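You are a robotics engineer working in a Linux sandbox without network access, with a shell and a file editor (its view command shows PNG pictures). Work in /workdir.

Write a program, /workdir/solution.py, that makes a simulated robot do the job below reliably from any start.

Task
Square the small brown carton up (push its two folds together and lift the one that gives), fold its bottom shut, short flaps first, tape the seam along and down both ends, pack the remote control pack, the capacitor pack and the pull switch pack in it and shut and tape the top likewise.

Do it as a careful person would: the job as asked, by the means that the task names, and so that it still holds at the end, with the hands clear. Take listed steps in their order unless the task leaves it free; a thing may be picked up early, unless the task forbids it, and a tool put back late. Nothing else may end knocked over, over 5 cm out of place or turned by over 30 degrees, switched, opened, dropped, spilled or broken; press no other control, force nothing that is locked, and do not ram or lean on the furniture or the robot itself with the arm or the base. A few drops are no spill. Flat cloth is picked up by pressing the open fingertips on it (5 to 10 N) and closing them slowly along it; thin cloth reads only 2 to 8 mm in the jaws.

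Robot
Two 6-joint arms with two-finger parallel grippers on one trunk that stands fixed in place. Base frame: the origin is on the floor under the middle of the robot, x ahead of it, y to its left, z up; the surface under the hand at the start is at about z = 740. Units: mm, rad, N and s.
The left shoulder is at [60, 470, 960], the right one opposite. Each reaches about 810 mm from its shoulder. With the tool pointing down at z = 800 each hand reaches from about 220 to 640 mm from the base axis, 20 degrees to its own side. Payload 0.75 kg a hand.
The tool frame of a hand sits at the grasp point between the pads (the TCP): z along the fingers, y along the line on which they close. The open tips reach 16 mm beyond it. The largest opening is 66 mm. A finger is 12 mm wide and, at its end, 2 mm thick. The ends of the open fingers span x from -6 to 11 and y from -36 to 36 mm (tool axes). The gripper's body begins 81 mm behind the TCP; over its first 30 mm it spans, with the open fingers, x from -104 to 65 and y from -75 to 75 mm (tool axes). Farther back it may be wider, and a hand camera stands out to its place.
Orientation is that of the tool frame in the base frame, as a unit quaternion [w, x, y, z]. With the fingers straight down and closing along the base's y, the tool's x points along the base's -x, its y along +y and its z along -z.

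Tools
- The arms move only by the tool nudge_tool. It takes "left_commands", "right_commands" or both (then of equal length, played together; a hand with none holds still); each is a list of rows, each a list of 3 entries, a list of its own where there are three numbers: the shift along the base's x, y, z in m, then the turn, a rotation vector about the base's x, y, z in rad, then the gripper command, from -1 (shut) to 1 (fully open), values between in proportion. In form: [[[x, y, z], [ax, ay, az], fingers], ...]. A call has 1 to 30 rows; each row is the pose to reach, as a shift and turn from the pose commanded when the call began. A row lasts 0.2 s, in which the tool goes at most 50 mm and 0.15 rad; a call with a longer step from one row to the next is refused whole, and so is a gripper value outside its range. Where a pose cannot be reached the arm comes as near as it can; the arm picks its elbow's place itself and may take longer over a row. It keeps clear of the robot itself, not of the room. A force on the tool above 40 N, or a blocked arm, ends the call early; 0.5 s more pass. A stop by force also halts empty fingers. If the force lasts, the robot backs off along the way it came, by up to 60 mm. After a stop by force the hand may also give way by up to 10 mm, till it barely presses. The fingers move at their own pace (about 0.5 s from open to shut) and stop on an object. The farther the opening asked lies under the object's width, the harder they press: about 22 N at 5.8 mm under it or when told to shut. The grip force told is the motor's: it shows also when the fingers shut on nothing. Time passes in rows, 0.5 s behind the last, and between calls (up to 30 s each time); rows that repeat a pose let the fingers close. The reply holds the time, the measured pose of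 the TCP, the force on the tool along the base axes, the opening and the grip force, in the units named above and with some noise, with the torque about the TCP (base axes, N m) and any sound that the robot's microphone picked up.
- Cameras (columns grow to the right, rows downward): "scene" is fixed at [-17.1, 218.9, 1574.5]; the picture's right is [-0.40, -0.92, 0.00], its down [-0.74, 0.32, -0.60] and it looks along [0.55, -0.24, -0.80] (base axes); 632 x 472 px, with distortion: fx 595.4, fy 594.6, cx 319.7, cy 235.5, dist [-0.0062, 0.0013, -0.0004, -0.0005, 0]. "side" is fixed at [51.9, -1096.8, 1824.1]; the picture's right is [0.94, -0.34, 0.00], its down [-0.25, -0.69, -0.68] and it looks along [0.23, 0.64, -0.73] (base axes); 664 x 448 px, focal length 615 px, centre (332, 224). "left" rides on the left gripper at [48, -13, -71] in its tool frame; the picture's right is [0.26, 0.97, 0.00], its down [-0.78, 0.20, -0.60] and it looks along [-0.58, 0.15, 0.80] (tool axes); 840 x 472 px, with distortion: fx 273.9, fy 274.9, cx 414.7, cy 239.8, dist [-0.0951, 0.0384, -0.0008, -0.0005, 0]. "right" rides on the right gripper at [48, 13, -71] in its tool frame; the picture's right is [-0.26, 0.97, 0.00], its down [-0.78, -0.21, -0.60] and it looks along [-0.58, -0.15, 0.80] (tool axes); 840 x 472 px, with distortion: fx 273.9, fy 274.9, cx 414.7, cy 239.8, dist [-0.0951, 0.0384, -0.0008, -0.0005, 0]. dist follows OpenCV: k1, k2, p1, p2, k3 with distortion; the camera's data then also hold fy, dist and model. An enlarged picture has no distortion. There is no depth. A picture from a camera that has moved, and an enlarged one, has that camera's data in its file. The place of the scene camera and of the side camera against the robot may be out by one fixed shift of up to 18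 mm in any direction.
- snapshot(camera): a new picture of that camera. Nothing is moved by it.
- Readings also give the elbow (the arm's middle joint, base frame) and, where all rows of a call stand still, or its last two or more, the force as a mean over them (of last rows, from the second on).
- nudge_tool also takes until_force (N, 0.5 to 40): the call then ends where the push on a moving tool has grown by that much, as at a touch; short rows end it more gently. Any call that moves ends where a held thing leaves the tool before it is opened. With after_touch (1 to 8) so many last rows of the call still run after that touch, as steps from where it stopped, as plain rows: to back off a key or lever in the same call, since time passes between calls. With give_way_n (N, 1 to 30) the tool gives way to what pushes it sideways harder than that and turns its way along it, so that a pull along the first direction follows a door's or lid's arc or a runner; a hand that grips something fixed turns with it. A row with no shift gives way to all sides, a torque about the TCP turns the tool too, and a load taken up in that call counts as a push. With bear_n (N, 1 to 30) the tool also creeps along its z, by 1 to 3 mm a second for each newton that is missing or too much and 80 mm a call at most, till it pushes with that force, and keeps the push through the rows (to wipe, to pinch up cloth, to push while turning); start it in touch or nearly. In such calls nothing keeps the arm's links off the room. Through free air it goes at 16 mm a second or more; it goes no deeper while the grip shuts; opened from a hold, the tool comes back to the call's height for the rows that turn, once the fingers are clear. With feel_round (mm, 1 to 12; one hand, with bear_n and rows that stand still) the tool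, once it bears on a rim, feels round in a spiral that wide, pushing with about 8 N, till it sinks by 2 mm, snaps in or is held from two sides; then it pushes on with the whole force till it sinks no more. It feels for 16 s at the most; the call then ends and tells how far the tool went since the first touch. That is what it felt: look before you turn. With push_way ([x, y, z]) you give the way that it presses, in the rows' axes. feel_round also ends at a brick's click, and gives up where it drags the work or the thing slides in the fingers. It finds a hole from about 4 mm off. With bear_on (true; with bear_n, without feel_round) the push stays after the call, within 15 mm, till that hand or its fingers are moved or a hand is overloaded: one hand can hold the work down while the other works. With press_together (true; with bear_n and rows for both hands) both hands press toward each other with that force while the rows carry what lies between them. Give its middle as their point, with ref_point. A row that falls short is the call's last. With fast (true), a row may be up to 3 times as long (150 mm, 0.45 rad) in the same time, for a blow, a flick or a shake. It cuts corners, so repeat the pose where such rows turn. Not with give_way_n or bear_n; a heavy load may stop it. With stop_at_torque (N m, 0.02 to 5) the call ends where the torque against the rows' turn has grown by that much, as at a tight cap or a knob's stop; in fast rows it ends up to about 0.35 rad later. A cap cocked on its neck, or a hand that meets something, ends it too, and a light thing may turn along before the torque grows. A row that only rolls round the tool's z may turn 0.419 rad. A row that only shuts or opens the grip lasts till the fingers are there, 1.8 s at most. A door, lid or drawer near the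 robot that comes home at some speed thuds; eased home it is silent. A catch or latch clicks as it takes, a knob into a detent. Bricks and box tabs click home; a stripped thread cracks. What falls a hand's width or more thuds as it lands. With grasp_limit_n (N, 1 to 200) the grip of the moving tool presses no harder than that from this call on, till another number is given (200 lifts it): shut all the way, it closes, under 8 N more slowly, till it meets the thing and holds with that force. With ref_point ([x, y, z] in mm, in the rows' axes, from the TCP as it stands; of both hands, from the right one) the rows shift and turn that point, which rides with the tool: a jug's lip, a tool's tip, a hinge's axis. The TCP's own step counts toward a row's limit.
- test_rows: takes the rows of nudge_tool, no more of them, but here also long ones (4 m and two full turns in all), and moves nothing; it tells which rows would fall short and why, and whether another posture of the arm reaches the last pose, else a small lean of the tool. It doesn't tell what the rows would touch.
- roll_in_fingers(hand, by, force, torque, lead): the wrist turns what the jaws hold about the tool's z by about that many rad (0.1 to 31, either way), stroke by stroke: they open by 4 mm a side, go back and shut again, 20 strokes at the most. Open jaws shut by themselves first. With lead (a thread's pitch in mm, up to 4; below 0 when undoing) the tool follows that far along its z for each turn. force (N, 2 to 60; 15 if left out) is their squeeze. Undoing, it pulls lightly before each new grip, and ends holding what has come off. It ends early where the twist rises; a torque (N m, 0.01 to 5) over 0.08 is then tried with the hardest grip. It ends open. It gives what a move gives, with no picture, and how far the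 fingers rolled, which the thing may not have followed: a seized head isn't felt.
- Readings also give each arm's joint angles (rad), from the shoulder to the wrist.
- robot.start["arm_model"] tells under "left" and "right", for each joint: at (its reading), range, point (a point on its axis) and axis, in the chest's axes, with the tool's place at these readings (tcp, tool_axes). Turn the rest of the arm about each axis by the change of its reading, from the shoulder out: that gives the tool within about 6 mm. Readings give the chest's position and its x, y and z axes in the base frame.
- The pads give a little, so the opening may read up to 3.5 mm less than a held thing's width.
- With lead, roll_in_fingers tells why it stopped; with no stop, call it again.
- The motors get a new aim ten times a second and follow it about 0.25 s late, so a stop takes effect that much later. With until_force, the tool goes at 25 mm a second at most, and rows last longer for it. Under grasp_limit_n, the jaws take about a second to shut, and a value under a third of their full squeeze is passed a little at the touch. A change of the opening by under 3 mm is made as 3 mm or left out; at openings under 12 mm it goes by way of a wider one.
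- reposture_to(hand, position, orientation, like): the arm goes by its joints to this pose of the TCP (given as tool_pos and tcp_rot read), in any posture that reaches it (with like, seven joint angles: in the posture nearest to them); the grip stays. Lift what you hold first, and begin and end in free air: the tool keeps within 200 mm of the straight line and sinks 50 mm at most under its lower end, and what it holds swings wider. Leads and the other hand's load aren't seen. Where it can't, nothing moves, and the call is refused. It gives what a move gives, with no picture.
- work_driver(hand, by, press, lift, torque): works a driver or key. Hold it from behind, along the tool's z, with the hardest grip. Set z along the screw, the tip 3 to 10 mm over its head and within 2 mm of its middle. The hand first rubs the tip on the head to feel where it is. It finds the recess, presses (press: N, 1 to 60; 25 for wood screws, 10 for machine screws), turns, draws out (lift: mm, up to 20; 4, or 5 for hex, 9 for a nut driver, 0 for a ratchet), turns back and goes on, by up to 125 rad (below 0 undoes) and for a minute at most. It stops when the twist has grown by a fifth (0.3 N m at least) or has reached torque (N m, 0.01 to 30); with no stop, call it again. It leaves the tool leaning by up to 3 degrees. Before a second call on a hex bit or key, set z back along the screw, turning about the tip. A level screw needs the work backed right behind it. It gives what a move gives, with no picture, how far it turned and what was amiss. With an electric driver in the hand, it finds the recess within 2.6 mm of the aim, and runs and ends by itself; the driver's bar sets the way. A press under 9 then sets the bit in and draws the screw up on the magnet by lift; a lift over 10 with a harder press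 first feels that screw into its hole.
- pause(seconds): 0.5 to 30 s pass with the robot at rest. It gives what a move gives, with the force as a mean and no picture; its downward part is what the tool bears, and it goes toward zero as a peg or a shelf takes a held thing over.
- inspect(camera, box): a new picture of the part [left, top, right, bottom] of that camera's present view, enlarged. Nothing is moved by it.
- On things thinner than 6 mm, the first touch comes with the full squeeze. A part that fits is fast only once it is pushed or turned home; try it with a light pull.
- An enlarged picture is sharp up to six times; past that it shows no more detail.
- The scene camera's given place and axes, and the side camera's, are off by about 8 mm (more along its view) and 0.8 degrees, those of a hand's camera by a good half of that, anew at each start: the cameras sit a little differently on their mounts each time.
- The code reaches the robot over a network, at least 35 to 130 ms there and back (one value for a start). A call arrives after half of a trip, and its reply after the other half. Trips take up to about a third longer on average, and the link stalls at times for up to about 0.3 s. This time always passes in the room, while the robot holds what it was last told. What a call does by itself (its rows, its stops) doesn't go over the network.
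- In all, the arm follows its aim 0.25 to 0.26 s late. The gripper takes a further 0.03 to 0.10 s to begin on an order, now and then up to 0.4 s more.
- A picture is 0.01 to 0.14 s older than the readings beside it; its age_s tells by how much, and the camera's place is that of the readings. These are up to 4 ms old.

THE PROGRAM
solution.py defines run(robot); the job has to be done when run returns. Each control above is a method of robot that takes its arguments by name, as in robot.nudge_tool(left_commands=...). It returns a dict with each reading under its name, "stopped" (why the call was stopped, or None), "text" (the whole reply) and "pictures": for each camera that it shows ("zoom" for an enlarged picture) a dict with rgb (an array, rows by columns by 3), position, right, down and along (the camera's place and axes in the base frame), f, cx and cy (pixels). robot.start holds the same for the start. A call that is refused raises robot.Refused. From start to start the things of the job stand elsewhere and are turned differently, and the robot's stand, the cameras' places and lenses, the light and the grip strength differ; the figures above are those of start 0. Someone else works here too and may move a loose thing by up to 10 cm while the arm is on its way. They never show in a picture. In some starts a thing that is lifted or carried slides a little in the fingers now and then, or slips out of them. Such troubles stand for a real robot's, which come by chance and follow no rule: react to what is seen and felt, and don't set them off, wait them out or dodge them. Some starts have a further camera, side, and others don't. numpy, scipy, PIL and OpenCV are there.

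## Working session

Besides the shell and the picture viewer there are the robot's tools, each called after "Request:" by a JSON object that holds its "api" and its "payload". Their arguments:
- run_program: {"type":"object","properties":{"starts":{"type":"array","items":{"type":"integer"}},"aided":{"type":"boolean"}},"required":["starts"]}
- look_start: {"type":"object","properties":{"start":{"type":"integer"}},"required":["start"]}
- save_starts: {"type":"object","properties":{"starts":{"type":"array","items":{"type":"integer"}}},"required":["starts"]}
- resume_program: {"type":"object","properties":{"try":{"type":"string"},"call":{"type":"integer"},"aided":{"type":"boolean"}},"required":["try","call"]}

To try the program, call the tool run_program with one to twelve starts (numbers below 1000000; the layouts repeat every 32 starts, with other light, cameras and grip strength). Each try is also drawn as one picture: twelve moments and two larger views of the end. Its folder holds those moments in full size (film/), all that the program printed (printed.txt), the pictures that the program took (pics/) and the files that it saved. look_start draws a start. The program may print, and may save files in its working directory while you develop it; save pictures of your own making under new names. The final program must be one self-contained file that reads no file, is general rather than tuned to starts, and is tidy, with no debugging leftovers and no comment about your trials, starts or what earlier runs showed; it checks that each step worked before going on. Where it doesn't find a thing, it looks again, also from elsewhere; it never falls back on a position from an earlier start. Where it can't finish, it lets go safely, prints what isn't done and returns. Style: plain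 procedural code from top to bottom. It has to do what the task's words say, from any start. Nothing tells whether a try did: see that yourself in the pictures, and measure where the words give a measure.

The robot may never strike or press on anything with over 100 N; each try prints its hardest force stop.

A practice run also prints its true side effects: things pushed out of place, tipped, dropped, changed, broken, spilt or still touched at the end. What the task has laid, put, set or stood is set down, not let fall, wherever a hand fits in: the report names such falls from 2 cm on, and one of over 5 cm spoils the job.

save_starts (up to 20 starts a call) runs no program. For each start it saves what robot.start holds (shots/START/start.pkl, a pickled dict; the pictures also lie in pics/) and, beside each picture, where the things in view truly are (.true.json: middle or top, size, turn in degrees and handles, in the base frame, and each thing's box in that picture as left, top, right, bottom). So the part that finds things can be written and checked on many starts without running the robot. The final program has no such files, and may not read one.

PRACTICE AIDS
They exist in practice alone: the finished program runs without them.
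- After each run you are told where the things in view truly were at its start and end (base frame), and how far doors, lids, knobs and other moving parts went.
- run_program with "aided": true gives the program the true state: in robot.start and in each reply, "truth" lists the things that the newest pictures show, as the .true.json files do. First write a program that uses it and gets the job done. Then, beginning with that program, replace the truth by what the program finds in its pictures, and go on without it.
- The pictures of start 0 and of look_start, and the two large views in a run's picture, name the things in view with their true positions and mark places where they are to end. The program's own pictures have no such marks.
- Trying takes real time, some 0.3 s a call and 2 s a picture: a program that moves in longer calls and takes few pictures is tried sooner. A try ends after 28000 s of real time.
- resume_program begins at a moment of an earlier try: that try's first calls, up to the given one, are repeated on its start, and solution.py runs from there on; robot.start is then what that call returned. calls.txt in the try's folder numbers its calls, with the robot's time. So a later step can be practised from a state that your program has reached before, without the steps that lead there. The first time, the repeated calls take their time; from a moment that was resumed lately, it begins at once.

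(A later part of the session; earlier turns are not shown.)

```bash
cd /workdir; cat src/p5_job.py; cat src/dev1.py; cat src/x6.py; cat src/x3.py
```

```text
# ---------------------------------------------------------------- the job

def free_hands():
    """Lets go of the carton, puts back what the hands carry and takes them up and away."""
    def rise(h, to):
        p, R = ARM[h]['aim_p'], ARM[h]['aim_R']
        away = V(0, SIDE[h] * 40, np.clip(to - p[2], 0, 220))
        go(h, drawn_in(h, p - R[:, 2] * 25, R), drawn_in(h, p + away, R), step=15)
    for h in HANDS:
        hold_still(h)
    if 'gun' in STATE and ARM['left']['opening'] < 8:
        STATE['things'][GUN], STATE['gun_astray'] = V(*ARM['left']['p'][:2], 0, 0, 0), True
        ARM['left'].update(push_at=O, load=0)
        del STATE['gun']
    if 'pack' in STATE:
        h, p, R, width = STATE['pack']
        if ARM[h]['opening'] > width - 10:
            rise(h, 980)
            go(h, drawn_in(h, V(*p[:2], 965), R), (p + Z * 60,), (p,), step=12)
        let_go_of_pack()
    for h in HANDS:
        if h == 'right' or 'gun' not in STATE:
            if ARM[h]['opening'] > 1 or ARM[h]['p'][2] > TABLE + 100:
                set_grip(h, min(1, (ARM[h]['opening'] + 20) / 33 - 1))
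        rise(h, 1060)
    if 'gun' in STATE:
        put_gun_back()


def back_off():
    """Frees the hands after a trouble, even if more troubles come on the way."""
    for attempt in range(3):
        try:
            return free_hands()
        except STATE['troubles'] as trouble:
            print('While freeing the hands: %s' % trouble)
            expect()
    raise RuntimeError('could not free the hands')


def work_till(done, act, what, tries=4):
    """Acts on the carton, looking at it after each attempt, till `done` holds for it."""
    for attempt in range(tries):
        carton = see_carton()
        if done(carton):
            return
        try:
            act(carton, attempt)
        except STATE['troubles'] as trouble:
            print('While trying to %s: %s' % (what, trouble))
            expect()
            back_off()
    if not done(see_carton()):
        raise RuntimeError('could not ' + what)


def bring_to(place, means, within=15, turned=6):
    work_till(lambda carton: is_at(carton, place, within, turned), lambda carton, attempt: means(carton, place),
              'move the carton')


def square_up():
    place = V(*roomiest(opening_points()), 90)
    bring_to(place + V(0, OPENING_SHIFT, 0), slide_flat, 12, 5)
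    work_till(lambda carton: abs(carton['square'] - 90) < 12, open_carton, 'square the carton up', 6)


def stand_on_end():
    def tip_up(carton, attempt):
        quarter_turn(carton, 0, 90, 0, 0, 20, carton_at(*carton['fit'][:4], standing=True))
    work_till(lambda carton: carton['kind'][0], tip_up, 'stand the carton on end')


def tidy_gun():
    work_till(lambda carton: gun_is_home(), fetch_gun, 'put the tape gun back', 9)


def shut_and_tape():
    def tape(carton, attempt):
        tidy_gun()
        carton = see_carton()
        if not is_at(carton, place, 14, 5):
            shove(carton, place)
            carton = see_carton()
        fold_long_flaps(carton)
        shut = see_carton(['left'])
        expect(altered(shut, slice(4, 8), 90), altered(shut, LONG_FLAPS, 50))
        take_gun()
        run_tape(shut, carton, (0, -4, 4)[attempt % 3])
        put_gun_back()
    place = taping_place(see_carton())
    bring_to(place, drag, 10, 3.5)
    work_till(lambda carton: carton['fit'][SHORT_FLAPS].min() > 77, fold_short_flaps, 'fold the short flaps')
    work_till(is_taped, tape, 'tape the seam', 6)
    tidy_gun()


def turn_over():
    def tip_over(carton, attempt):
        x, y, yaw, square = carton['fit'][:4]
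        if carton['kind'][0]:
            quarter_turn(carton, 90, 0, 90, 0, 20, carton_at(x, y, yaw, square, (90,) * 4))
        else:
            quarter_turn(carton, 0, -90, 90, 30, 25, carton_at(x, y, yaw, 180 - square, standing=True, other_end=90))
    bring_to(V(*roomiest(turning_points()), 90), shove, 15, 7)
    work_till(lambda carton: carton['kind'] == (True, 90), tip_over, 'turn the carton over', 6)


def pack_all():
    def spread(carton, attempt):
        place = V(362, np.clip(carton['fit'][1], -40, 40), 90)
        if is_at(carton, place, 12):
            spread_long_flaps(carton)
        else:
            drag(carton, place)

    def pack_it(carton, attempt):
        if attempt > 1:
            find_thing(name, STATE['things'][name], 130)
        place = packing_place(name, carton)
        if is_at(carton, place):
            pack(name, carton)
        else:
            drag(carton, place)
    work_till(lambda carton: carton['fit'][LONG_FLAPS].max() < -62, spread, 'spread the long flaps', 6)
    for name in PACKS:
        work_till(lambda carton: is_packed(name, carton), pack_it, 'pack the ' + name, 9)


JOB = [('square the carton up', square_up), ('stand it on end', stand_on_end),
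       ('shut and tape its bottom', shut_and_tape), ('turn it over', turn_over),
       ('pack the three packs', pack_all), ('shut and tape its top', shut_and_tape)]


def run(robot):
    begin(robot)
    STATE['troubles'] = RuntimeError, ValueError, robot.Refused
    for h in HANDS:
        view_of(h, robot.start['pictures'][h])
    left_to_do = list(JOB)
    try:
        if not any(survey() for _ in range(3)):
            raise RuntimeError('the flat carton is not to be seen')
        while left_to_do:
            left_to_do[0][1]()
            del left_to_do[0]
    except Exception as trouble:
        print('Stopped: %s. Not done: %s.' % (trouble, ', '.join(what for what, _ in left_to_do)))
    for attempt in range(2):
        try:
            if left_to_do or attempt:
                back_off()
            for h in HANDS:
                park(h)
            return
        except STATE['troubles'] as trouble:
            print('While taking the hands away: %s' % trouble)
# ---- dev: truth logs, marks at each step, truth as a fallback for vision
def _c(n): return V(*DEV['T'][n]['centre'])
def true_carton(T=None, seen=None, gauge=None):
    T = T or DEV['T']; c = lambda n: V(*T[n]['centre'])
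    try: a, b, f, k = c('c left wall'), c('c right wall'), c('c'), c('c back wall')
    except KeyError: return None
    mid = (a + b + f + k) / 4; t = a - b; t *= np.sign(t[1] + .3*t[0]); yaw = np.degrees(np.arctan2(t[1], t[0])); v = k - f
    w = V(*T['c left wall']['axis']); standing = abs(w[2]) > .7
    if standing: sq = (np.degrees(np.arctan2(v[1], v[0])) - yaw) % 180
    else: sq = np.degrees(np.arctan2(abs(v[2]), -np.sign(v[2]) * v @ unit(t)))
    if not standing and abs(v[2]) < 20: sq = T['c left wall']['now']
    up = Z if standing else -np.cross(unit(t), Z); ends = {}
    for e in ('top', 'bottom'):
        fl = {n: T[n] for n in T if n.startswith('c ') and n.endswith(e)}
        ends[bool((np.mean([V(*x['pivot']) for x in fl.values()], 0) - mid) @ up > 0)] = fl
    if len(ends) < 2: return None
    other = np.mean([x['now'] for x in ends[False].values()])
    m = carton_at(*mid[:2], yaw, sq, (0,)*4, standing, 90 if other > 45 else 0); hinge = m['shape'][0][0::3]
    flaps = [0]*4
    for n, x in ends[True].items(): flaps[norm(hinge - c({'left': 'c left wall', 'right': 'c right wall', 'front': 'c', 'back': 'c back wall'}[n.split()[1]]), axis=1).argmin()] = x['now']
    g = DEV.get('gauge', O) if gauge is None else gauge
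    out = carton_like(m, np.r_[mid[:2] + g[:2], yaw + g[2], sq, flaps]); out['dz'] = mid[2] - m['middle'][2]; out['other'] = [round(x['now']) for x in ends[False].values()]
    return out
def true_thing(name):
    t = DEV['T'].get('red tape gun' if name == GUN else name)
    return None if t is None else np.r_[V(*t['centre'][:2], t['yaw']) + DEV.get('gauge', O), 0]
def true_gun():
    t = DEV['T']['red tape gun']; s = ARM['left']; c = V(*t['centre']); d = V(*t['handles'][0]) - c
    R0 = s['R'] @ gun_in_hand(40, O)[1]
    def res(w):
        R = rotvec(w) @ R0
        return np.r_[R @ V(-93.6, -16.5, 0) - d, 2*(np.degrees(np.arccos(np.clip(R[2, 2], -1, 1))) - t['tilt']), 80*np.cross(R[:, 0], heading(t['yaw']))[2], .5*w]
    R = rotvec(least_squares(res, V(.01, .01, .01)).x) @ R0
    return s['R'].T @ (c + DEV.get('gauge', O) * (1, 1, 0) - s['p']), s['R'].T @ R
def gun_words(m, g): return 'beta %.0f pry %.1f lean %.1f tcp %s roller %s' % (np.degrees(np.arctan2(g[2, 0], -g[2, 2])), np.degrees(np.arcsin(g[1, 0])), np.degrees(np.arcsin(g[1, 2])), f1(-g.T @ m), f0(m + g @ ROLLER))
_survey = survey
def survey():
    ok = _survey()
    if ok and DEV['T']:
        t = true_carton(gauge=O) or STATE['carton']; DEV['gauge'] = STATE['carton']['fit'][:3] - t['fit'][:3]
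        print('survey', f0(STATE['carton']['fit'][:3]), 'gauge', f1(DEV['gauge']), 'edge', STATE['edge'], *[f0(wrap(p[:4] - true_thing(n), 180)) for n, p in STATE['things'].items() if true_thing(n) is not None])
    return ok
_see_carton, _fit_carton = see_carton, fit_carton
TRUST = False
def fit_carton(views, guesses):
    c, met = _fit_carton(views, guesses); DEV['met'] = met
    if met <= .6: print('    poor look', f0(c['fit']), round(met, 2))
    return c, met
def see_carton(hands=HANDS):
    new = bool(STATE['guesses']); DEV['tag'] = 'carton'; c = _see_carton(hands); DEV['tag'] = None
    if new:
        t = true_carton() if DEV['T'] else None
        print('    carton', f0(c['fit']), 'm%.2f' % DEV['met'], *(['| off', f0(c['fit'] - t['fit']), 'dz', round(t['dz'])] if t and (np.any(np.abs(c['fit'] - t['fit']) > V(5, 5, 3, 4, 9, 9, 9, 9)) or abs(t['dz']) > 4) else []))
    return c
_see_gun = see_gun_in_hand
def see_gun_in_hand():
    DEV['tag'] = 'gun'; _see_gun(); DEV['tag'] = None
    m, g = STATE['gun']; t = true_gun() if 'red tape gun' in DEV['seen'] else None
    print('    gun', round(np.degrees(np.arctan2(g[2, 0], -g[2, 2]))), f0(-g.T @ m), *(['off', f0((m + g @ ROLLER - t[0] - t[1] @ ROLLER) @ g)] if t else []))
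_taped_points = taped_points
def taped_points(views, carton, points):
    r = _taped_points(views, carton, points)
    if len(points) > 5: print('    seam', r.sum())
    else: print('    end', '+-'[int((points[0] - carton['middle']) @ carton['along'] < 0)], ''.join('.#'[int(x)] for x in _taped_points(views, carton, points[0] + (7 - np.arange(14) * 5)[:, None] * Z)))
    return r
_shows_pack = shows_pack
def shows_pack(view, carton, name):
    r = _shows_pack(view, carton, name); t = DEV['T'].get(name)
    print('    in carton', r, *([f0((V(*t['centre']) - carton['middle']) @ rz(carton['yaw']))] if t else [])); return r
TRACE = open('trace.txt', 'w'); _call1 = call
def call(name, **k):
    import sys
    r = _call1(name, **k); f = sys._getframe(1); where = ''
    while f and not where:
        if f.f_code.co_name == DEV.get('step') or f.f_code.co_name.startswith('tape_'): where = '%s+%d' % (f.f_code.co_name[:12], f.f_lineno - f.f_code.co_firstlineno)
        f = f.f_back
    if where and name != 'snapshot':
        t = true_carton() if DEV['T'] else None; s = '%d %d %s' % (DEV['n'], DEV['clock'], where)
        for h in HANDS:
            if h + '_commands' in k or k.get('hand') == h or name == 'pause': s += ' %s%s F%s w%.0f' % (h[0], f0(ARM[h]['p']), f0(ARM[h]['force']), ARM[h]['opening'])
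        if t: s += ' c%s z%d' % (f0(t['fit']), round(t['middle'][2] + t['dz']))
        if 'gun' in STATE and 'red tape gun' in DEV['seen'] and t:
            m, g = true_gun(); s += ' rol%s b%.0f' % (f0((ARM['left']['p'] + ARM['left']['R'] @ (m + g @ ROLLER) - t['middle']) @ rz(t['yaw'])), np.degrees(np.arctan2(g[2, 0], -g[2, 2])))
            P = lambda p, R: f0((p + R @ ARM['left']['push_at'] - t['middle']) @ rz(t['yaw']))
            s += ' pry%.1f mod%s aim%s' % (np.degrees(np.arcsin(g[1, 0])), P(ARM['left']['p'], ARM['left']['R']), P(ARM['left']['aim_p'], ARM['left']['aim_R']))
        if DEV.get('step') == 'fetch_gun' and 'red tape gun' in DEV['seen']: g = DEV['T']['red tape gun']; s += ' GUN%s y%d t%d' % (f0(g['centre']), g['yaw'], g['tilt'])
        s += ' '.join(l[6:] for l in r['text'].split('\n') if l.startswith('heard'))
        builtins.print(s.replace(', ', ' '), file=TRACE, flush=True)
    return r
def _wrap(name):
    f = globals()[name]
    def g(*a, **k):
        DEV['k'] = DEV.get('k', 0) + 1; n = '%02d' % DEV['k']
        pickle.dump((ARM, {k: v for k, v in STATE.items() if k not in ('robot', 'troubles')}, {k: v for k, v in DEV.items() if k != 'pics'}), open(n + '.pkl', 'wb'))
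        print(n, name, 'call', DEV['n'], 't', round(DEV['clock']), *[f0(x) if isinstance(x, np.ndarray) else x for x in a if isinstance(x, (np.ndarray, str, int))])
        DEV['step'] = name
        try: return f(*a, **k)
        finally: dump()
    globals()[name] = g
for _n in 'slide_flat open_carton quarter_turn shove drag fold_short_flaps spread_long_flaps fold_long_flaps take_gun run_tape put_gun_back fetch_gun pack back_off'.split(): _wrap(_n)
_run = run
def run_from(robot, f, first, last=6, before=None):
    resume(robot, f); STATE['troubles'] = RuntimeError, robot.Refused; DEV['k'] -= 1
    try:
        if before: before()
        for what, step in JOB[first:last]: step()
    except STATE['troubles'] as e: print('Stopped:', e); back_off()
    for h in HANDS: park(h)
_find_thing = find_thing
def find_thing(name, *a, **k):
    try: r = _find_thing(name, *a, **k)
    except RuntimeError: r = None
    t = DEV['T'].get('red tape gun' if name == GUN else name)
    if t and (r is None or name != GUN or STATE.get('gun_astray') or abs(r[3]) > 1): print('    found', name[:4], None if r is None else f0(r), 'true', f0(t['centre']), round(t['yaw']), 't%d' % t.get('tilt', 0))
    if r is None: raise RuntimeError('the %s is not to be seen' % name)
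    return r
def run(robot):
    import traceback
    try: main(robot)
    except Exception: print(traceback.format_exc())
    print('END call', DEV['n'], 't', round(DEV['clock']), 'real', round(time.time() - DEV['t0'])); dump()
def main(robot): _run(robot)
def main(robot):
    del JOB[1:]
    _run(robot)
def main(robot):
    def once():
        run_tape(STATE['carton'], STATE['carton'], 0)
        put_gun_back()
        is_taped(see_carton())
    run_from(robot, '088_start42/08.pkl', 6, 6, once)
```

```bash
cd /workdir; sed -n 55,80p runs/099_start136/trace.txt | cut -c1-260; ls runs/099_start136; ls runs | tail -30
```

```text
122 217 open_carton+8 r[330 -176 835] F[-3 -4 0] w0 c[317 23 94 2 0 0 0 0] z746
123 218 open_carton+9 l[301 224 765] F[0 1 2] w0 r[328 -176 773] F[0 1 2] w0 c[317 23 94 2 0 0 0 0] z746
124 219 open_carton+10 l[302 222 766] F[0 0 -4] w0 r[329 -178 772] F[2 3 -4] w0 c[317 23 94 2 0 0 0 0] z746
125 220 open_carton+13 l[301 222 759] F[-6 8 26] w0 r[328 -177 764] F[1 0 3] w0 c[317 23 94 2 0 0 0 0] z746
126 222 open_carton+17 r[327 -148 767] F[-3 -4 1] w0 c[317 28 94 2 0 0 0 0] z747
127 224 open_carton+18 l[290 186 768] F[1 0 -2] w0 r[304 -109 781] F[0 2 -4] w0 c[317 -2 97 2 0 0 0 0] z746
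128 227 open_carton+23 l[299 210 766] F[3 -3 -4] w0 r[313 -117 833] F[0 1 -5] w0 c[317 -2 97 2 0 0 0 0] z746
129 228 back_off+4 l[299 209 765] F[1 -1 -2] w0 c[317 -2 97 2 0 0 0 0] z746
130 229 back_off+4 r[313 -117 833] F[-1 -2 0] w0 c[317 -2 97 2 0 0 0 0] z746
131 232 back_off+4 l[299 249 987] F[-1 0 -2] w0 c[317 -2 97 2 0 0 0 0] z746
132 236 back_off+4 r[313 -158 1054] F[1 1 -3] w0 c[317 -2 97 2 0 0 0 0] z746
139 247 open_carton+8 l[332 255 1046] F[0 0 2] w0 c[317 -2 97 2 0 0 0 0] z746
140 250 open_carton+8 l[291 201 825] F[-1 0 3] w0 c[317 -2 97 2 0 0 0 0] z746
141 251 open_carton+8 r[328 -267 1042] F[-1 0 -2] w0 c[317 -2 97 2 0 0 0 0] z746
142 253 open_carton+8 r[341 -201 835] F[-2 -3 2] w0 c[317 -2 97 2 0 0 0 0] z746
143 255 open_carton+9 l[292 200 765] F[-2 2 3] w0 r[338 -200 773] F[1 0 1] w0 c[317 -2 97 2 0 0 0 0] z746
144 256 open_carton+10 l[293 195 766] F[-2 2 2] w0 r[340 -198 774] F[-4 -2 2] w0 c[317 -2 97 2 0 0 0 0] z746
145 257 open_carton+13 l[293 195 759] F[-3 6 24] w0 r[341 -199 765] F[-3 -2 2] w0 c[317 -2 97 2 0 0 0 0] z746
146 259 open_carton+17 r[341 -178 767] F[-3 -6 4] w0 c[316 4 97 2 0 0 0 0] z746
147 260 open_carton+18 l[282 159 770] F[0 0 -4] w0 r[307 -129 779] F[0 0 -3] w0 c[317 -18 100 2 0 0 0 0] z746
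148 264 open_carton+23 l[289 183 766] F[2 -4 -4] w0 r[323 -141 832] F[0 0 -4] w0 c[317 -18 100 2 0 0 0 0] z746
149 265 back_off+4 l[289 182 766] F[1 -1 0] w0 c[317 -18 100 2 0 0 0 0] z746
150 265 back_off+4 r[323 -141 833] F[-1 -1 -1] w0 c[317 -18 100 2 0 0 0 0] z746
151 269 back_off+4 l[289 224 988] F[0 -1 -3] w0 c[317 -18 100 2 0 0 0 0] z746
152 273 back_off+4 r[324 -180 1053] F[2 0 -4] w0 c[317 -18 100 2 0 0 0 0] z746
159 284 open_carton+8 l[332 253 1047] F[0 0 1] w0 c[317 -18 100 2 0 0 0 0] z746
01.pkl
02.pkl
03.pkl
04.pkl
05.pkl
06.pkl
07.pkl
08.pkl
09.pkl
10.pkl
11.pkl
12.pkl
13.pkl
14.pkl
calls.txt
film
film.png
log.txt
pics
pics.pkl
printed.txt
solution.py
trace.txt
093_start43
093_start46
093_start47
093_start49
093_start51
094_start101
094_start114
094_start115
094_start119
094_start96
094_start98
095_start101
095_start103
095_start110
095_start98
096_start10
096_start13
096_start2
096_start21
097_start10
097_start13
097_start2
097_start21
098_start129
098_start131
098_start132
098_start135
098_start136
098_start137
099_start136
```

```bash
cd /workdir; sed -n 1,42p runs/099_start136/trace.txt | cut -c1-200; ls runs/099_start136/film
```

```text
44 76 slide_flat+7 l[329 322 1039] F[0 0 0] w0 c[405 -9 83 2 0 0 0 0] z746
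45 78 slide_flat+7 l[421 111 847] F[-5 5 1] w0 c[405 -9 83 2 0 0 0 0] z746
46 79 slide_flat+7 r[335 -317 1037] F[4 -1 -2] w0 c[405 -9 83 2 0 0 0 0] z746
47 81 slide_flat+7 r[390 -129 847] F[-3 -4 1] w0 c[405 -9 83 2 0 0 0 0] z746
48 83 slide_flat+8 l[420 112 780] F[1 -1 2] w0 r[389 -131 780] F[1 0 2] w0 c[405 -9 83 2 0 0 0 0] z746
49 83 slide_flat+9 l[424 112 778] F[-2 1 0] w0 r[388 -131 777] F[0 0 2] w0 c[405 -9 83 2 0 0 0 0] z746
50 85 slide_flat+11 l[424 113 767] F[3 -3 17] w0 r[390 -131 768] F[2 0 19] w0 c[406 -9 83 2 0 0 0 0] z746
51 89 slide_flat+12 l[313 185 767] F[7 -5 6] w0 r[322 -66 768] F[3 -6 15] w0 c[320 58 92 2 0 0 0 0] z746
52 91 slide_flat+13 l[312 183 824] F[0 0 -4] w0 r[312 -63 825] F[2 -1 -3] w0 c[319 59 90 2 0 0 0 0] z746
59 100 open_carton+8 l[330 278 1039] F[4 -1 0] w0 c[319 59 90 2 0 0 0 0] z746
60 103 open_carton+8 l[315 263 825] F[0 0 3] w0 c[319 59 90 2 0 0 0 0] z746
61 104 open_carton+8 r[326 -260 1046] F[2 1 -2] w0 c[319 59 90 2 0 0 0 0] z746
62 106 open_carton+8 r[321 -141 835] F[-3 -3 2] w0 c[319 59 90 2 0 0 0 0] z746
63 108 open_carton+9 l[313 260 764] F[-2 0 3] w0 r[319 -140 774] F[1 0 2] w0 c[319 59 90 2 0 0 0 0] z746
64 108 open_carton+10 l[317 259 767] F[-1 1 -4] w0 c[319 59 90 2 0 0 0 0] z746
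65 110 open_carton+13 l[317 260 759] F[-4 3 20] w0 r[318 -141 765] F[1 1 3] w0 c[319 59 90 2 0 0 0 0] z746
66 111 open_carton+17 r[317 -112 768] F[-4 -4 1] w0 c[319 59 90 2 0 0 0 0] z746
67 113 open_carton+18 l[310 235 764] F[0 1 0] w0 r[305 -88 777] F[1 1 -3] w0 c[318 48 91 2 0 0 0 0] z746
68 116 open_carton+23 l[311 247 763] F[2 -2 -5] w0 r[305 -82 832] F[0 0 -4] w0 c[318 48 91 2 0 0 0 0] z746
69 117 back_off+4 l[311 246 763] F[1 0 0] w0 c[318 48 91 2 0 0 0 0] z746
70 118 back_off+4 r[305 -82 832] F[1 2 0] w0 c[318 48 91 2 0 0 0 0] z746
71 122 back_off+4 l[311 286 984] F[0 0 -4] w0 c[318 48 91 2 0 0 0 0] z746
72 126 back_off+4 r[306 -120 1054] F[0 0 -3] w0 c[318 48 91 2 0 0 0 0] z746
79 137 open_carton+8 l[331 259 1044] F[-1 -2 1] w0 c[318 48 91 2 0 0 0 0] z746
80 140 open_carton+8 l[311 251 825] F[1 0 3] w0 c[318 48 91 2 0 0 0 0] z746
81 141 open_carton+8 r[328 -262 1045] F[5 0 -1] w0 c[318 48 91 2 0 0 0 0] z746
82 143 open_carton+8 r[321 -153 837] F[-3 -3 1] w0 c[318 48 91 2 0 0 0 0] z746
83 144 open_carton+9 l[311 248 765] F[0 1 3] w0 r[321 -152 776] F[1 0 3] w0 c[318 48 91 2 0 0 0 0] z746
84 145 open_carton+10 l[314 247 766] F[-3 2 1] w0 c[318 48 91 2 0 0 0 0] z746
85 147 open_carton+13 l[312 248 759] F[-8 8 26] w0 r[320 -153 767] F[1 1 2] w0 c[318 48 91 2 0 0 0 0] z746
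86 148 open_carton+17 r[318 -125 771] F[-4 -3 2] w0 c[318 48 91 2 0 0 0 0] z746
87 150 open_carton+18 l[305 219 765] F[0 1 0] w0 r[300 -96 779] F[1 0 -4] w0 c[318 34 92 2 0 0 0 0] z746
88 153 open_carton+23 l[308 233 763] F[2 -2 -4] w0 r[307 -95 832] F[0 0 -4] w0 c[318 34 92 2 0 0 0 0] z746
89 154 back_off+4 l[308 233 763] F[2 -2 -1] w0 c[318 34 92 2 0 0 0 0] z746
90 155 back_off+4 r[307 -94 832] F[1 2 -1] w0 c[318 34 92 2 0 0 0 0] z746
91 159 back_off+4 l[308 274 985] F[1 0 -3] w0 c[318 34 92 2 0 0 0 0] z746
92 163 back_off+4 r[307 -133 1052] F[-1 1 -3] w0 c[318 34 92 2 0 0 0 0] z746
99 174 open_carton+8 l[331 257 1045] F[2 1 2] w0 c[318 34 92 2 0 0 0 0] z746
100 176 open_carton+8 l[308 238 825] F[1 -1 1] w0 c[318 34 92 2 0 0 0 0] z746
101 178 open_carton+8 r[328 -263 1044] F[5 0 0] w0 c[318 34 92 2 0 0 0 0] z746
102 180 open_carton+8 r[323 -166 836] F[-3 -3 1] w0 c[318 34 92 2 0 0 0 0] z746
103 181 open_carton+9 l[309 235 767] F[0 1 2] w0 r[322 -166 774] F[1 1 2] w0 c[318 34 92 2 0 0 0 0] z746
00_0s.png
01_22s.png
02_39s.png
03_76s.png
04_95s.png
05_114s.png
06_137s.png
07_163s.png
08_196s.png
09_248s.png
10_293s.png
11_329s.png
```

```bash
cd /workdir; for r in $(ls -d runs/09[0-7]_*); do if [ -f $r/trace.txt ]; then echo "$r $(grep -m1 'slide_flat+11' $r/trace.txt | cut -d' ' -f4-17 | sed 's/w0//g') | $(grep -m1 'open_carton+13' $r/trace.txt | cut -d' ' -f4-20| sed 's/w0//g') | $(grep -m1 'open_carton+17' $r/trace.txt | cut -d' ' -f4-13| sed 's/w0//g') n=$(grep -c open_carton $r/log.txt)"; fi; done | grep 'l\['
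```

```text
runs/091_start50 l[383 104 769] F[2 -2 13]  r[383 -140 771] F[-1 2 24]  | l[365 213 759] F[-3 4 20]  r[377 -183 763] F[-1 0 2]  c[370 15 91 | r[377 -169 761] F[-6 -12 5]  c[371 21 91 n=1
runs/091_start53 l[403 175 765] F[-1 -1 13]  r[375 -67 771] F[0 0 18]  | l[331 257 758] F[-2 5 20]  r[332 -143 761] F[-1 0 2]  c[332 58 90 | r[337 -124 764] F[-4 -11 4]  c[332 65 90 n=1
runs/091_start54 l[351 148 768] F[4 -5 11]  r[423 -85 771] F[2 2 18]  | l[357 258 759] F[-6 4 23]  r[351 -141 761] F[2 0 3]  c[354 58 90 | r[355 -126 761] F[-5 -13 4]  c[354 65 89 n=1
runs/091_start74 l[321 176 767] F[-1 2 20]  r[366 -66 770] F[0 1 19]  | l[360 277 759] F[-4 4 19]  r[357 -122 762] F[0 0 2]  c[357 76 90 | r[363 -107 761] F[-5 -13 3]  c[357 83 90 n=1
runs/091_start80 l[349 189 766] F[2 -1 16]  r[351 -57 772] F[0 0 20]  | l[329 279 758] F[-4 5 22]  r[330 -124 760] F[1 1 2]  c[331 78 90 | r[331 -104 761] F[-6 -13 6]  c[331 86 90 n=2
runs/091_start87 l[431 84 767] F[1 -2 17]  r[374 -155 770] F[-2 -1 21]  | l[347 179 760] F[-2 4 21]  r[345 -217 762] F[-4 -2 3]  c[346 -18 90 | r[348 -201 761] F[-4 -10 3]  c[346 -11 89 n=1
runs/092_start32 l[405 108 768] F[0 -1 17]  r[471 -128 770] F[-3 -2 17]  | l[363 226 759] F[-6 6 24]  r[372 -174 760] F[2 1 2]  c[369 26 92 | r[375 -157 761] F[-5 -11 2]  c[369 34 92 n=1
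runs/092_start34 l[395 75 770] F[3 -4 15]  r[383 -170 769] F[-2 -4 25]  | l[349 163 759] F[-3 6 25]  r[355 -239 759] F[-1 -1 2]  c[362 -41 98 | r[359 -220 761] F[-5 -9 2]  c[363 -34 98 n=1
runs/092_start37 l[329 133 769] F[2 -4 13]  r[334 -107 770] F[-1 0 23]  | l[310 178 759] F[-5 8 27]  r[313 -223 760] F[-3 -3 3]  c[313 -25 90 | r[314 -205 761] F[-5 -11 7]  c[313 -14 90 n=2
runs/092_start38 l[337 53 767] F[2 -3 13]  r[255 -178 769] F[-5 -10 23]  | l[382 218 757] F[-1 2 14]  r[362 -182 760] F[1 1 1]  c[372 20 88 | r[365 -165 761] F[-5 -12 2]  c[372 27 87 n=1
runs/092_start50 l[383 105 768] F[-1 0 14]  r[380 -142 771] F[-5 -5 24]  | l[362 215 759] F[-3 4 21]  r[377 -183 760] F[-3 -2 3]  c[370 16 92 | r[379 -168 761] F[-5 -13 5]  c[370 23 92 n=2
runs/092_start53 l[405 173 767] F[3 -3 14]  r[373 -69 770] F[-2 -5 23]  | l[328 259 758] F[-1 1 17]  r[340 -136 764] F[-1 -1 2]  c[332 60 91 | r[343 -122 764] F[-4 -13 4]  c[332 67 91 n=1
runs/093_start38 l[337 52 767] F[2 -4 12]  r[256 -177 769] F[-4 -8 22]  | l[308 256 758] F[-5 5 26]  r[302 -146 762] F[1 1 2]  c[306 57 89 | r[306 -127 762] F[-4 -12 6]  c[306 65 89 n=1
runs/093_start43 l[420 262 767] F[1 -2 18]  r[414 16 769] F[-2 -2 16]  | l[352 292 759] F[-2 3 19]  r[357 -108 760] F[-1 -2 2]  c[355 93 91 | r[365 -92 763] F[-6 -16 6]  c[355 99 91 n=1
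runs/093_start46 l[370 174 767] F[3 -2 12]  r[300 -62 769] F[0 -2 21]  | l[310 242 759] F[-4 6 22]  r[300 -159 759] F[-1 -2 2]  c[306 42 90 | r[306 -142 760] F[-5 -14 4]  c[306 50 89 n=1
runs/093_start47 l[401 52 769] F[0 -1 16]  r[353 -191 769] F[-2 -1 26]  | l[351 167 758] F[-1 2 16]  r[360 -232 762] F[-3 -2 2]  c[351 -26 92 | r[363 -216 762] F[-5 -11 3]  c[351 -22 92 n=1
runs/093_start49 l[425 172 766] F[2 -4 13]  r[343 -58 771] F[4 5 18]  | l[354 251 758] F[-4 3 22]  r[358 -147 760] F[-3 -2 2]  c[355 50 90 | r[361 -134 760] F[-6 -15 5]  c[355 58 91 n=1
runs/093_start51 l[462 113 769] F[4 -4 12]  r[340 -99 769] F[-1 -2 20]  | l[350 262 759] F[-5 7 28]  r[365 -138 761] F[0 1 3]  c[359 61 92 | r[368 -119 761] F[-5 -10 2]  c[358 72 92 n=1
runs/095_start101 l[336 133 767] F[2 -3 15]  r[335 -111 771] F[0 0 26]  | l[320 191 758] F[-2 4 20]  r[319 -205 764] F[-2 -1 3]  c[319 -6 90 | r[323 -192 764] F[-2 -13 6]  c[319 -2 89 n=1
runs/095_start103 l[326 169 766] F[-2 1 15]  r[370 -73 771] F[-1 -2 21]  | l[312 253 758] F[-4 4 20]  r[322 -145 763] F[-3 -4 3]  c[316 53 92 | r[325 -129 764] F[-3 -13 5]  c[316 61 92 n=1
runs/095_start110 l[366 171 766] F[0 -2 14]  r[297 -64 770] F[-1 -2 21]  | l[307 231 759] F[-3 4 21]  r[307 -165 762] F[-3 -2 2]  c[307 34 90 | r[308 -153 761] F[-5 -18 8]  c[307 39 90 n=1
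runs/095_start98 l[393 74 769] F[3 -5 13]  r[385 -170 770] F[-4 -2 23]  | l[345 166 759] F[-2 3 20]  r[350 -234 759] F[-2 -1 1]  c[350 -34 91 | r[352 -217 761] F[-5 -11 6]  c[350 -29 91 n=2
runs/096_start10 l[324 174 767] F[3 -3 14]  r[367 -66 770] F[3 6 16]  | l[348 274 759] F[-7 7 27]  r[356 -127 762] F[2 0 3]  c[352 72 91 | r[359 -109 763] F[-4 -12 5]  c[352 81 91 n=1
runs/096_start13 l[447 84 768] F[2 -2 13]  r[374 -152 770] F[-2 -1 21]  | l[355 192 759] F[-3 5 20]  r[365 -209 761] F[1 0 2]  c[361 -9 92 | r[368 -193 761] F[-5 -13 3]  c[361 -1 92 n=1
runs/096_start2 l[395 78 768] F[-1 0 16]  r[386 -168 770] F[0 -2 24]  | l[353 169 759] F[-4 5 23]  r[354 -232 760] F[1 0 3]  c[356 -31 90 | r[355 -215 760] F[-7 -13 6]  c[356 -23 91 n=2
runs/096_start21 l[410 171 768] F[6 -4 11]  r[373 -70 770] F[1 0 17]  | l[326 263 758] F[-6 9 30]  r[343 -136 764] F[-2 -2 1]  c[335 61 91 | r[346 -120 764] F[-3 -13 5]  c[335 69 92 n=1
runs/097_start10 l[323 174 767] F[4 -4 14]  r[365 -64 770] F[5 4 16]  | l[352 270 759] F[-4 6 22]  r[354 -128 762] F[2 0 2]  c[351 71 90 | r[358 -113 763] F[-5 -13 5]  c[351 78 91 n=1
runs/097_start13 l[448 82 767] F[6 -5 14]  r[378 -149 771] F[1 2 17]  | l[352 189 759] F[-5 6 24]  r[362 -211 761] F[0 1 2]  c[359 -11 92 | r[365 -196 761] F[-5 -12 3]  c[358 -3 91 n=1
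runs/097_start2 l[394 77 768] F[0 -2 14]  r[386 -168 770] F[-1 -2 24]  | l[352 167 759] F[-3 4 22]  r[354 -235 759] F[1 1 3]  c[356 -35 90 | r[355 -216 760] F[-5 -10 5]  c[356 -25 91 n=1
runs/097_start21 l[407 173 767] F[0 -1 13]  r[374 -71 770] F[0 -1 18]  | l[332 263 758] F[-6 7 26]  r[344 -136 764] F[-1 -1 2]  c[339 61 91 | r[345 -121 762] F[-4 -12 1]  c[338 69 91 n=1
```

View /workdir/runs/099_start136/film/05_114s.png

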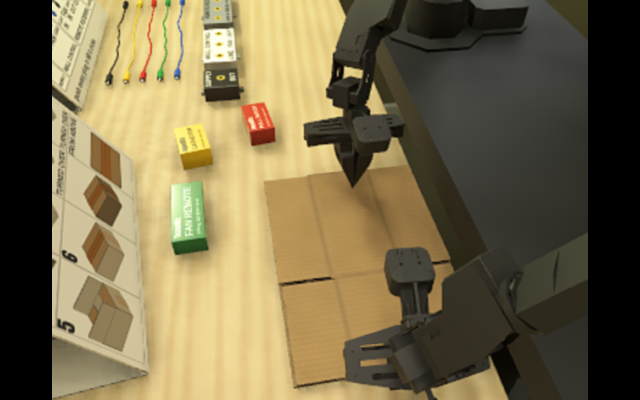

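```bash
cd /workdir; for r in 091_start80 092_start37 092_start50 095_start98 096_start2; do echo $r; grep -A4 -m1 open_carton runs/$r/log.txt; grep 'open_carton' runs/$r/trace.txt | sed -n 7,13p | cut -c1-150; done
```

```text
091_start80
02 open_carton call 52 t 86 0
    carton [344 -11 88 78 -2 0 -3 0] m0.92
03 open_carton call 73 t 139 1
    carton [346 -29 88 92 -3 -1 -2 2] m0.91
04 quarter_turn call 92 t 187 0 90 0 0 20
59 98 open_carton+17 r[331 -104 761] F[-6 -13 6] w0 c[331 86 90 2 0 0 0 0] z746
60 100 open_carton+18 l[331 278 758] F[-4 23 1] w0 r[333 -104 761] F[0 -22 -2] w0 c[335 86 91 2 0 0 0 0] z746
61 103 open_carton+23 l[330 278 758] F[4 10 -6] w0 r[336 -88 828] F[0 -14 1] w0 c[334 93 91 28 0 0 0 0] z778
62 106 open_carton+23 l[335 228 759] F[-2 13 1] w0 r[336 -96 880] F[0 -9 4] w0 c[338 62 91 55 0 0 0 0] z805
63 109 open_carton+23 l[335 153 759] F[-2 10 3] w0 r[332 -102 910] F[3 0 13] w0 c[338 21 91 86 0 0 0 0] z823
64 114 open_carton+26 l[333 70 925] F[1 6 -5] w0 r[333 -110 905] F[-1 -6 12] w0 c[342 -22 89 125 0 0 0 0] z905
65 124 open_carton+27 l[333 67 929] F[1 4 -4] w0 r[334 -112 903] F[-1 -7 7] w0 c[342 -25 89 125 0 0 0 0] z906
092_start37
02 open_carton call 53 t 91 0
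   STOP 64 stopped in row 9 (left hand): the force on the tool passed its limit at 40 N (the readings are from 
While trying to square the carton up: an arm was stopped: stopped in row 9 (left hand): the force on the tool passed its limit at 40 N (the readings are from after the stop); the commanded pose is now the measured one
03 back_off call 66 t 114
    carton [352 -10 82 9 0 4 -3 -5] m0.92
60 103 open_carton+13 l[310 178 759] F[-5 8 27] w0 r[313 -223 760] F[-3 -3 3] w0 c[313 -25 90 2 0 0 0 0] z746
61 104 open_carton+17 r[314 -205 761] F[-5 -11 7] w0 c[313 -14 90 2 0 0 0 0] z746
62 106 open_carton+18 l[312 177 759] F[-3 27 1] w0 r[316 -205 761] F[0 -24 -3] w0 c[314 -14 90 2 0 0 0 0] z746
63 110 open_carton+23 l[311 178 759] F[1 11 -3] w0 r[318 -188 828] F[-1 -17 1] w0 c[326 -6 94 29 0 0 0 0] z778
64 112 open_carton+23 l[315 144 759] F[-1 -3 3] w0 r[321 -196 868] F[0 -2 2] w0 c[331 -28 94 46 0 0 0 0] z798
65 113 open_carton+23 l[315 144 760] F[0 -1 1] w0 c[330 -28 94 46 0 0 0 0] z798
66 114 open_carton+23 r[322 -198 868] F[0 -2 -2] w0 c[332 -28 94 44 0 0 0 0] z798
092_start50
02 open_carton call 53 t 89 0
    carton [388 -72 90 76 0 1 1 2] m0.87
03 open_carton call 75 t 144 1
    carton [389 -95 90 93 -1 1 1 1] m0.90
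04 quarter_turn call 95 t 194 0 90 0 0 20
60 101 open_carton+13 l[362 215 759] F[-3 4 21] w0 r[377 -183 760] F[-3 -2 3] w0 c[370 16 92 2 0 0 0 0] z746
61 102 open_carton+17 r[379 -168 761] F[-5 -13 5] w0 c[370 23 92 2 0 0 0 0] z746
62 104 open_carton+18 l[363 215 759] F[-6 24 4] w0 r[381 -167 762] F[3 -20 -2] w0 c[371 23 92 2 0 0 0 0] z746
63 107 open_carton+23 l[362 215 759] F[1 11 -3] w0 r[382 -150 828] F[0 -14 2] w0 c[372 31 93 28 0 0 0 0] z778
64 110 open_carton+23 l[369 166 761] F[-4 13 2] w0 r[383 -159 879] F[1 -9 5] w0 c[377 0 92 54 0 0 0 0] z805
65 113 open_carton+23 l[377 95 759] F[-3 12 3] w0 r[377 -164 909] F[3 -2 13] w0 c[382 -40 91 84 0 0 0 0] z822
66 118 open_carton+26 l[371 6 931] F[-3 8 -2] w0 r[379 -173 904] F[0 -7 10] w0 c[384 -86 92 125 0 0 0 0] z906
095_start98
02 open_carton call 58 t 99 0
    carton [370 -119 88 77 -2 1 2 2] m0.89
03 open_carton call 79 t 154 1
    carton [374 -139 88 93 -6 -1 1 2] m0.88
04 quarter_turn call 99 t 204 0 90 0 0 20
65 111 open_carton+17 r[352 -217 761] F[-5 -11 6] w0 c[350 -29 91 2 0 0 0 0] z746
66 113 open_carton+18 l[347 165 759] F[-2 23 1] w0 r[356 -216 762] F[2 -22 -2] w0 c[355 -28 90 2 0 0 0 0] z746
67 116 open_carton+23 l[347 167 759] F[4 9 -5] w0 r[355 -200 828] F[-2 -16 0] w0 c[354 -22 90 31 0 0 0 0] z770
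68 119 open_carton+23 l[356 119 759] F[-4 17 5] w0 r[356 -207 879] F[-2 -9 4] w0 c[358 -44 88 67 0 0 0 0] z790
69 122 open_carton+23 l[358 45 759] F[-2 13 3] w0 r[353 -215 908] F[2 -2 14] w0 c[360 -76 87 107 0 0 0 0] z804
70 127 open_carton+26 l[348 -41 925] F[-4 10 -2] w0 r[354 -222 905] F[-4 -9 18] w0 c[360 -119 82 132 0 0 0 0] z886
71 138 open_carton+27 l[349 -43 927] F[-2 9 0] w0 r[355 -223 904] F[-1 -9 15] w0 c[360 -121 81 132 0 0 0 0] z887
096_start2
02 open_carton call 58 t 96 0
    carton [368 -113 88 78 -1 0 3 3] m0.88
03 open_carton call 80 t 150 1
    carton [370 -130 88 93 -2 1 2 3] m0.89 | off [-3 -8 -1 15 -2 1 2 3] dz 2
04 quarter_turn call 100 t 199 0 90 0 0 20
65 107 open_carton+13 l[353 169 759] F[-4 5 23] w0 r[354 -232 760] F[1 0 3] w0 c[356 -31 90 2 0 0 0 0] z746
66 109 open_carton+17 r[355 -215 760] F[-7 -13 6] w0 c[356 -23 91 2 0 0 0 0] z746
67 110 open_carton+18 l[355 168 760] F[-5 24 2] w0 r[358 -214 761] F[1 -22 0] w0 c[361 -23 92 2 0 0 0 0] z746
68 114 open_carton+23 l[354 170 760] F[3 10 -5] w0 r[359 -195 830] F[0 -15 0] w0 c[360 -13 92 30 0 0 0 0] z780
69 116 open_carton+23 l[361 120 761] F[-3 15 2] w0 r[359 -204 879] F[-1 -9 5] w0 c[365 -45 91 55 0 0 0 0] z806
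70 119 open_carton+23 l[362 45 760] F[-2 11 2] w0 r[357 -210 908] F[2 -1 14] w0 c[365 -87 91 86 0 0 0 0] z822
71 124 open_carton+26 l[355 -39 926] F[-3 10 -3] w0 r[358 -219 904] F[-3 -10 16] w0 c[367 -131 89 125 0 0 0 0] z904
```

```bash
cd /workdir; cat src/p4_tape.py | sed -n '/^# ------.*pack/,$p'; grep -n "def finger_points" -A14 src/p2_vision.py
```

```text
# ---------------------------------------------------------------- packing

# For each pack: its place in the carton (along, across) and how hard it may be gripped.
PACKING = {'remote control pack': (25, -32, 14), 'capacitor pack': (60, 33, 11), 'pull switch pack': (-37, 33, 11)}


def pack_grasp(name, place, h, by, outward, skew, off):
    """A grasp across a pack, `off` from its middle, the hand leaning `by` along it and `outward` across it."""
    toward = heading(place[2] % 180)
    askew = rz(SIDE[h] * skew) @ toward
    R = turn(askew, -outward) @ lean(-SIDE[h] * askew, by)
    height = max(size_of(name, place)[2] - 24, 9 + 33 * sind(outward) * cosd(by))
    return V(*place[:2], TABLE + height) + SIDE[h] * toward * off - R @ TIP, R


def pack_release(name, carton, h, off):
    along, across, _ = PACKING[name]
    t = -SIDE[h] * carton['along']
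    R = turn(carton['along'], 12 * np.sign(across)) @ lean(t, 22)
    return carton['middle'] + t * (along - off - 6) + carton['across'] * across + Z * .75 * (PACKS[name][2] - 38), R


def best_grasp(name, carton):
    """The merit and the figures of the grasp on a pack that is best within reach and clear of all else."""
    others, options = obstacles(name) + [carton['shape']], []
    offs = {'remote control pack': (10, 22, 34), 'capacitor pack': (12,), 'pull switch pack': (-20,)}[name]
    for h in HANDS if name == 'remote control pack' else ('right',):
        for by, outward, skew, off in grid((22, 30, 37), (0, 7, 13), (0, 12), offs):
            p, R = pack_grasp(name, STATE['things'][name], h, by, outward, skew, off)
            reach = max(wrist_reach(h, *pose) for pose in ((p, R), (p + Z * 60, R), pack_release(name, carton, h, off)))
            options.append((12 - max(0, reach - 572) / 2 - (by + 2 * outward + skew + off - offs[0] - 22) / 10,
                            h, by, outward, skew, off))
    best = (-np.inf,)
    for merit, *grasp in sorted(options, reverse=True):
        if merit > best[0]:
            p, R = pack_grasp(name, STATE['things'][name], *grasp)
            room = min(clearance(hand_points(p + d, R), others) for d in (O, Z * 30, Z * 60, R @ Z * -35, R @ Z * -80))
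            best = max(best, (merit - max(0, 12 - room), *grasp))
    return best


def packing_place(name, carton):
    """Where the carton, its long flaps spread, leaves most room to take a pack; where it stands, if that will do."""
    def merit(place):
        spread = carton_at(*place, 90, (-77, 0, -77, 0), *carton['kind'])
        return best_grasp(name, spread)[0] - 2 * (not is_at(carton, place)) - norm(place[:2] - (335, 10)) / 60
    xs = [max(x, STATE['edge'] + 70) for x in (300, 330)]
    return max([*grid(xs, np.arange(-50, 71, 30), [90]), V(*carton['fit'][:2], 90)], key=merit)


def is_packed(name, carton):
    """Whether a pack is in the carton. One that is neither there nor known on the table is sought."""
    if name in STATE['things']:
        return False
    for aside in (-60, -130):
        views = look_from('right', V(carton['middle'][0], carton['middle'][1] + aside, 1120), carton['middle'], Z + Y)
        if any(shows_pack(view, carton, name) for view in views):
            return True
    place = find_thing(name, V(*STATE['last_held'][:2], 90, 0), 170)
    if np.all(np.abs((V(*place[:2], 0) - carton['middle']) @ rz(carton['yaw']))[:2] < (LONG / 2, WIDE / 2)):
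        del STATE['things'][name]
    return name not in STATE['things']


def pack(name, carton):
    """Takes a pack from the table and sets it into the carton."""
    _, h, *grasp = best_grasp(name, carton)
    place = STATE['things'][name]
    p, R = pack_grasp(name, place, h, *grasp)
    above = drawn_in(h, p + Z * 170 - R[:, 2] * 70, R)
    swing(h, *above, 1)
    go(h, (p - R[:, 2] * 80,))
    settle(h)
    seen = fit_pack(name, [snapshot(h)], place, 20, (0, 1))
    if seen is None or norm(seen - place) > 14:
        go(h, above)
        park(h)
        seen = find_thing(name, place, 130)
        if norm(seen - place) > 8 or seen[3] != place[3]:
            return
        swing(h, *above, 1)
    STATE['things'][name], width = seen, size_of(name, seen)[1]
    p, R = pack_grasp(name, seen, h, *grasp)
    go(h, (p - R[:, 2] * 45, R))
    settle(h)
    for back in (12, 0):
        go(h, (p - R[:, 2] * back,), step=12)
        if ARM[h]['force'][2] > 10:
            raise RuntimeError('the fingers came down on the ' + name)
    settle(h)
    set_grip(h, -1, 2, grasp_limit_n=PACKING[name][2])
    if abs(ARM[h]['opening'] - width) > 8:
        raise RuntimeError('the fingers missed the ' + name)
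    del STATE['things'][name]
    STATE['pack'] = h, p, R, width
    q, Q = pack_release(name, carton, h, grasp[3])
    shift(h, Z * 60, step=12)
    go(h, drawn_in(h, V(p[0] - 30, p[1] + SIDE[h] * 10, 965), R), drawn_in(h, q + Z * 185, Q), (q + Z * 70,), step=22)
    settle(h)
    expect(carton)
    go(h, (q,), step=10)
    let_go_of_pack()
    go(h, (q + Z * 70,), drawn_in(h, q + Z * 165, Q), step=20)


def let_go_of_pack():
    h, _, _, width = STATE.pop('pack')
    STATE['last_held'] = ARM[h]['p']
    set_grip(h, (width + 7) / 33 - 1, 2)
34:def finger_points(sign, opening):
35-    """Points, in tool axes, that span the blade and the root of a finger."""
36-    blade = [(x, sign * (opening / 2 + y), 17 - d) for d in np.linspace(0, 70, 8)
37-             for x in (-2 - .36 * d, 8.5 + .2 * d) for y in (.1 * d - 1, 3.5 + .42 * d)]
38-    root = grid(np.linspace(-30, 22, 5), sign * (opening / 2 + np.linspace(7, 36, 4)), np.linspace(-75, -36, 5))
39-    return [np.array(blade), root]
40-
41-
42-def paint(image, view, points, value):
43-    """Fills what these points span in a view."""
44-    points = points[(points - view['position']) @ view['axes'][:, 2] > 8]
45-    if len(points) > 2:
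46-        pixels = project(view, points).clip(-4000, 4000).round().astype(np.int32)
47-        cv2.fillConvexPoly(image, cv2.convexHull(pixels), value)
48-
```

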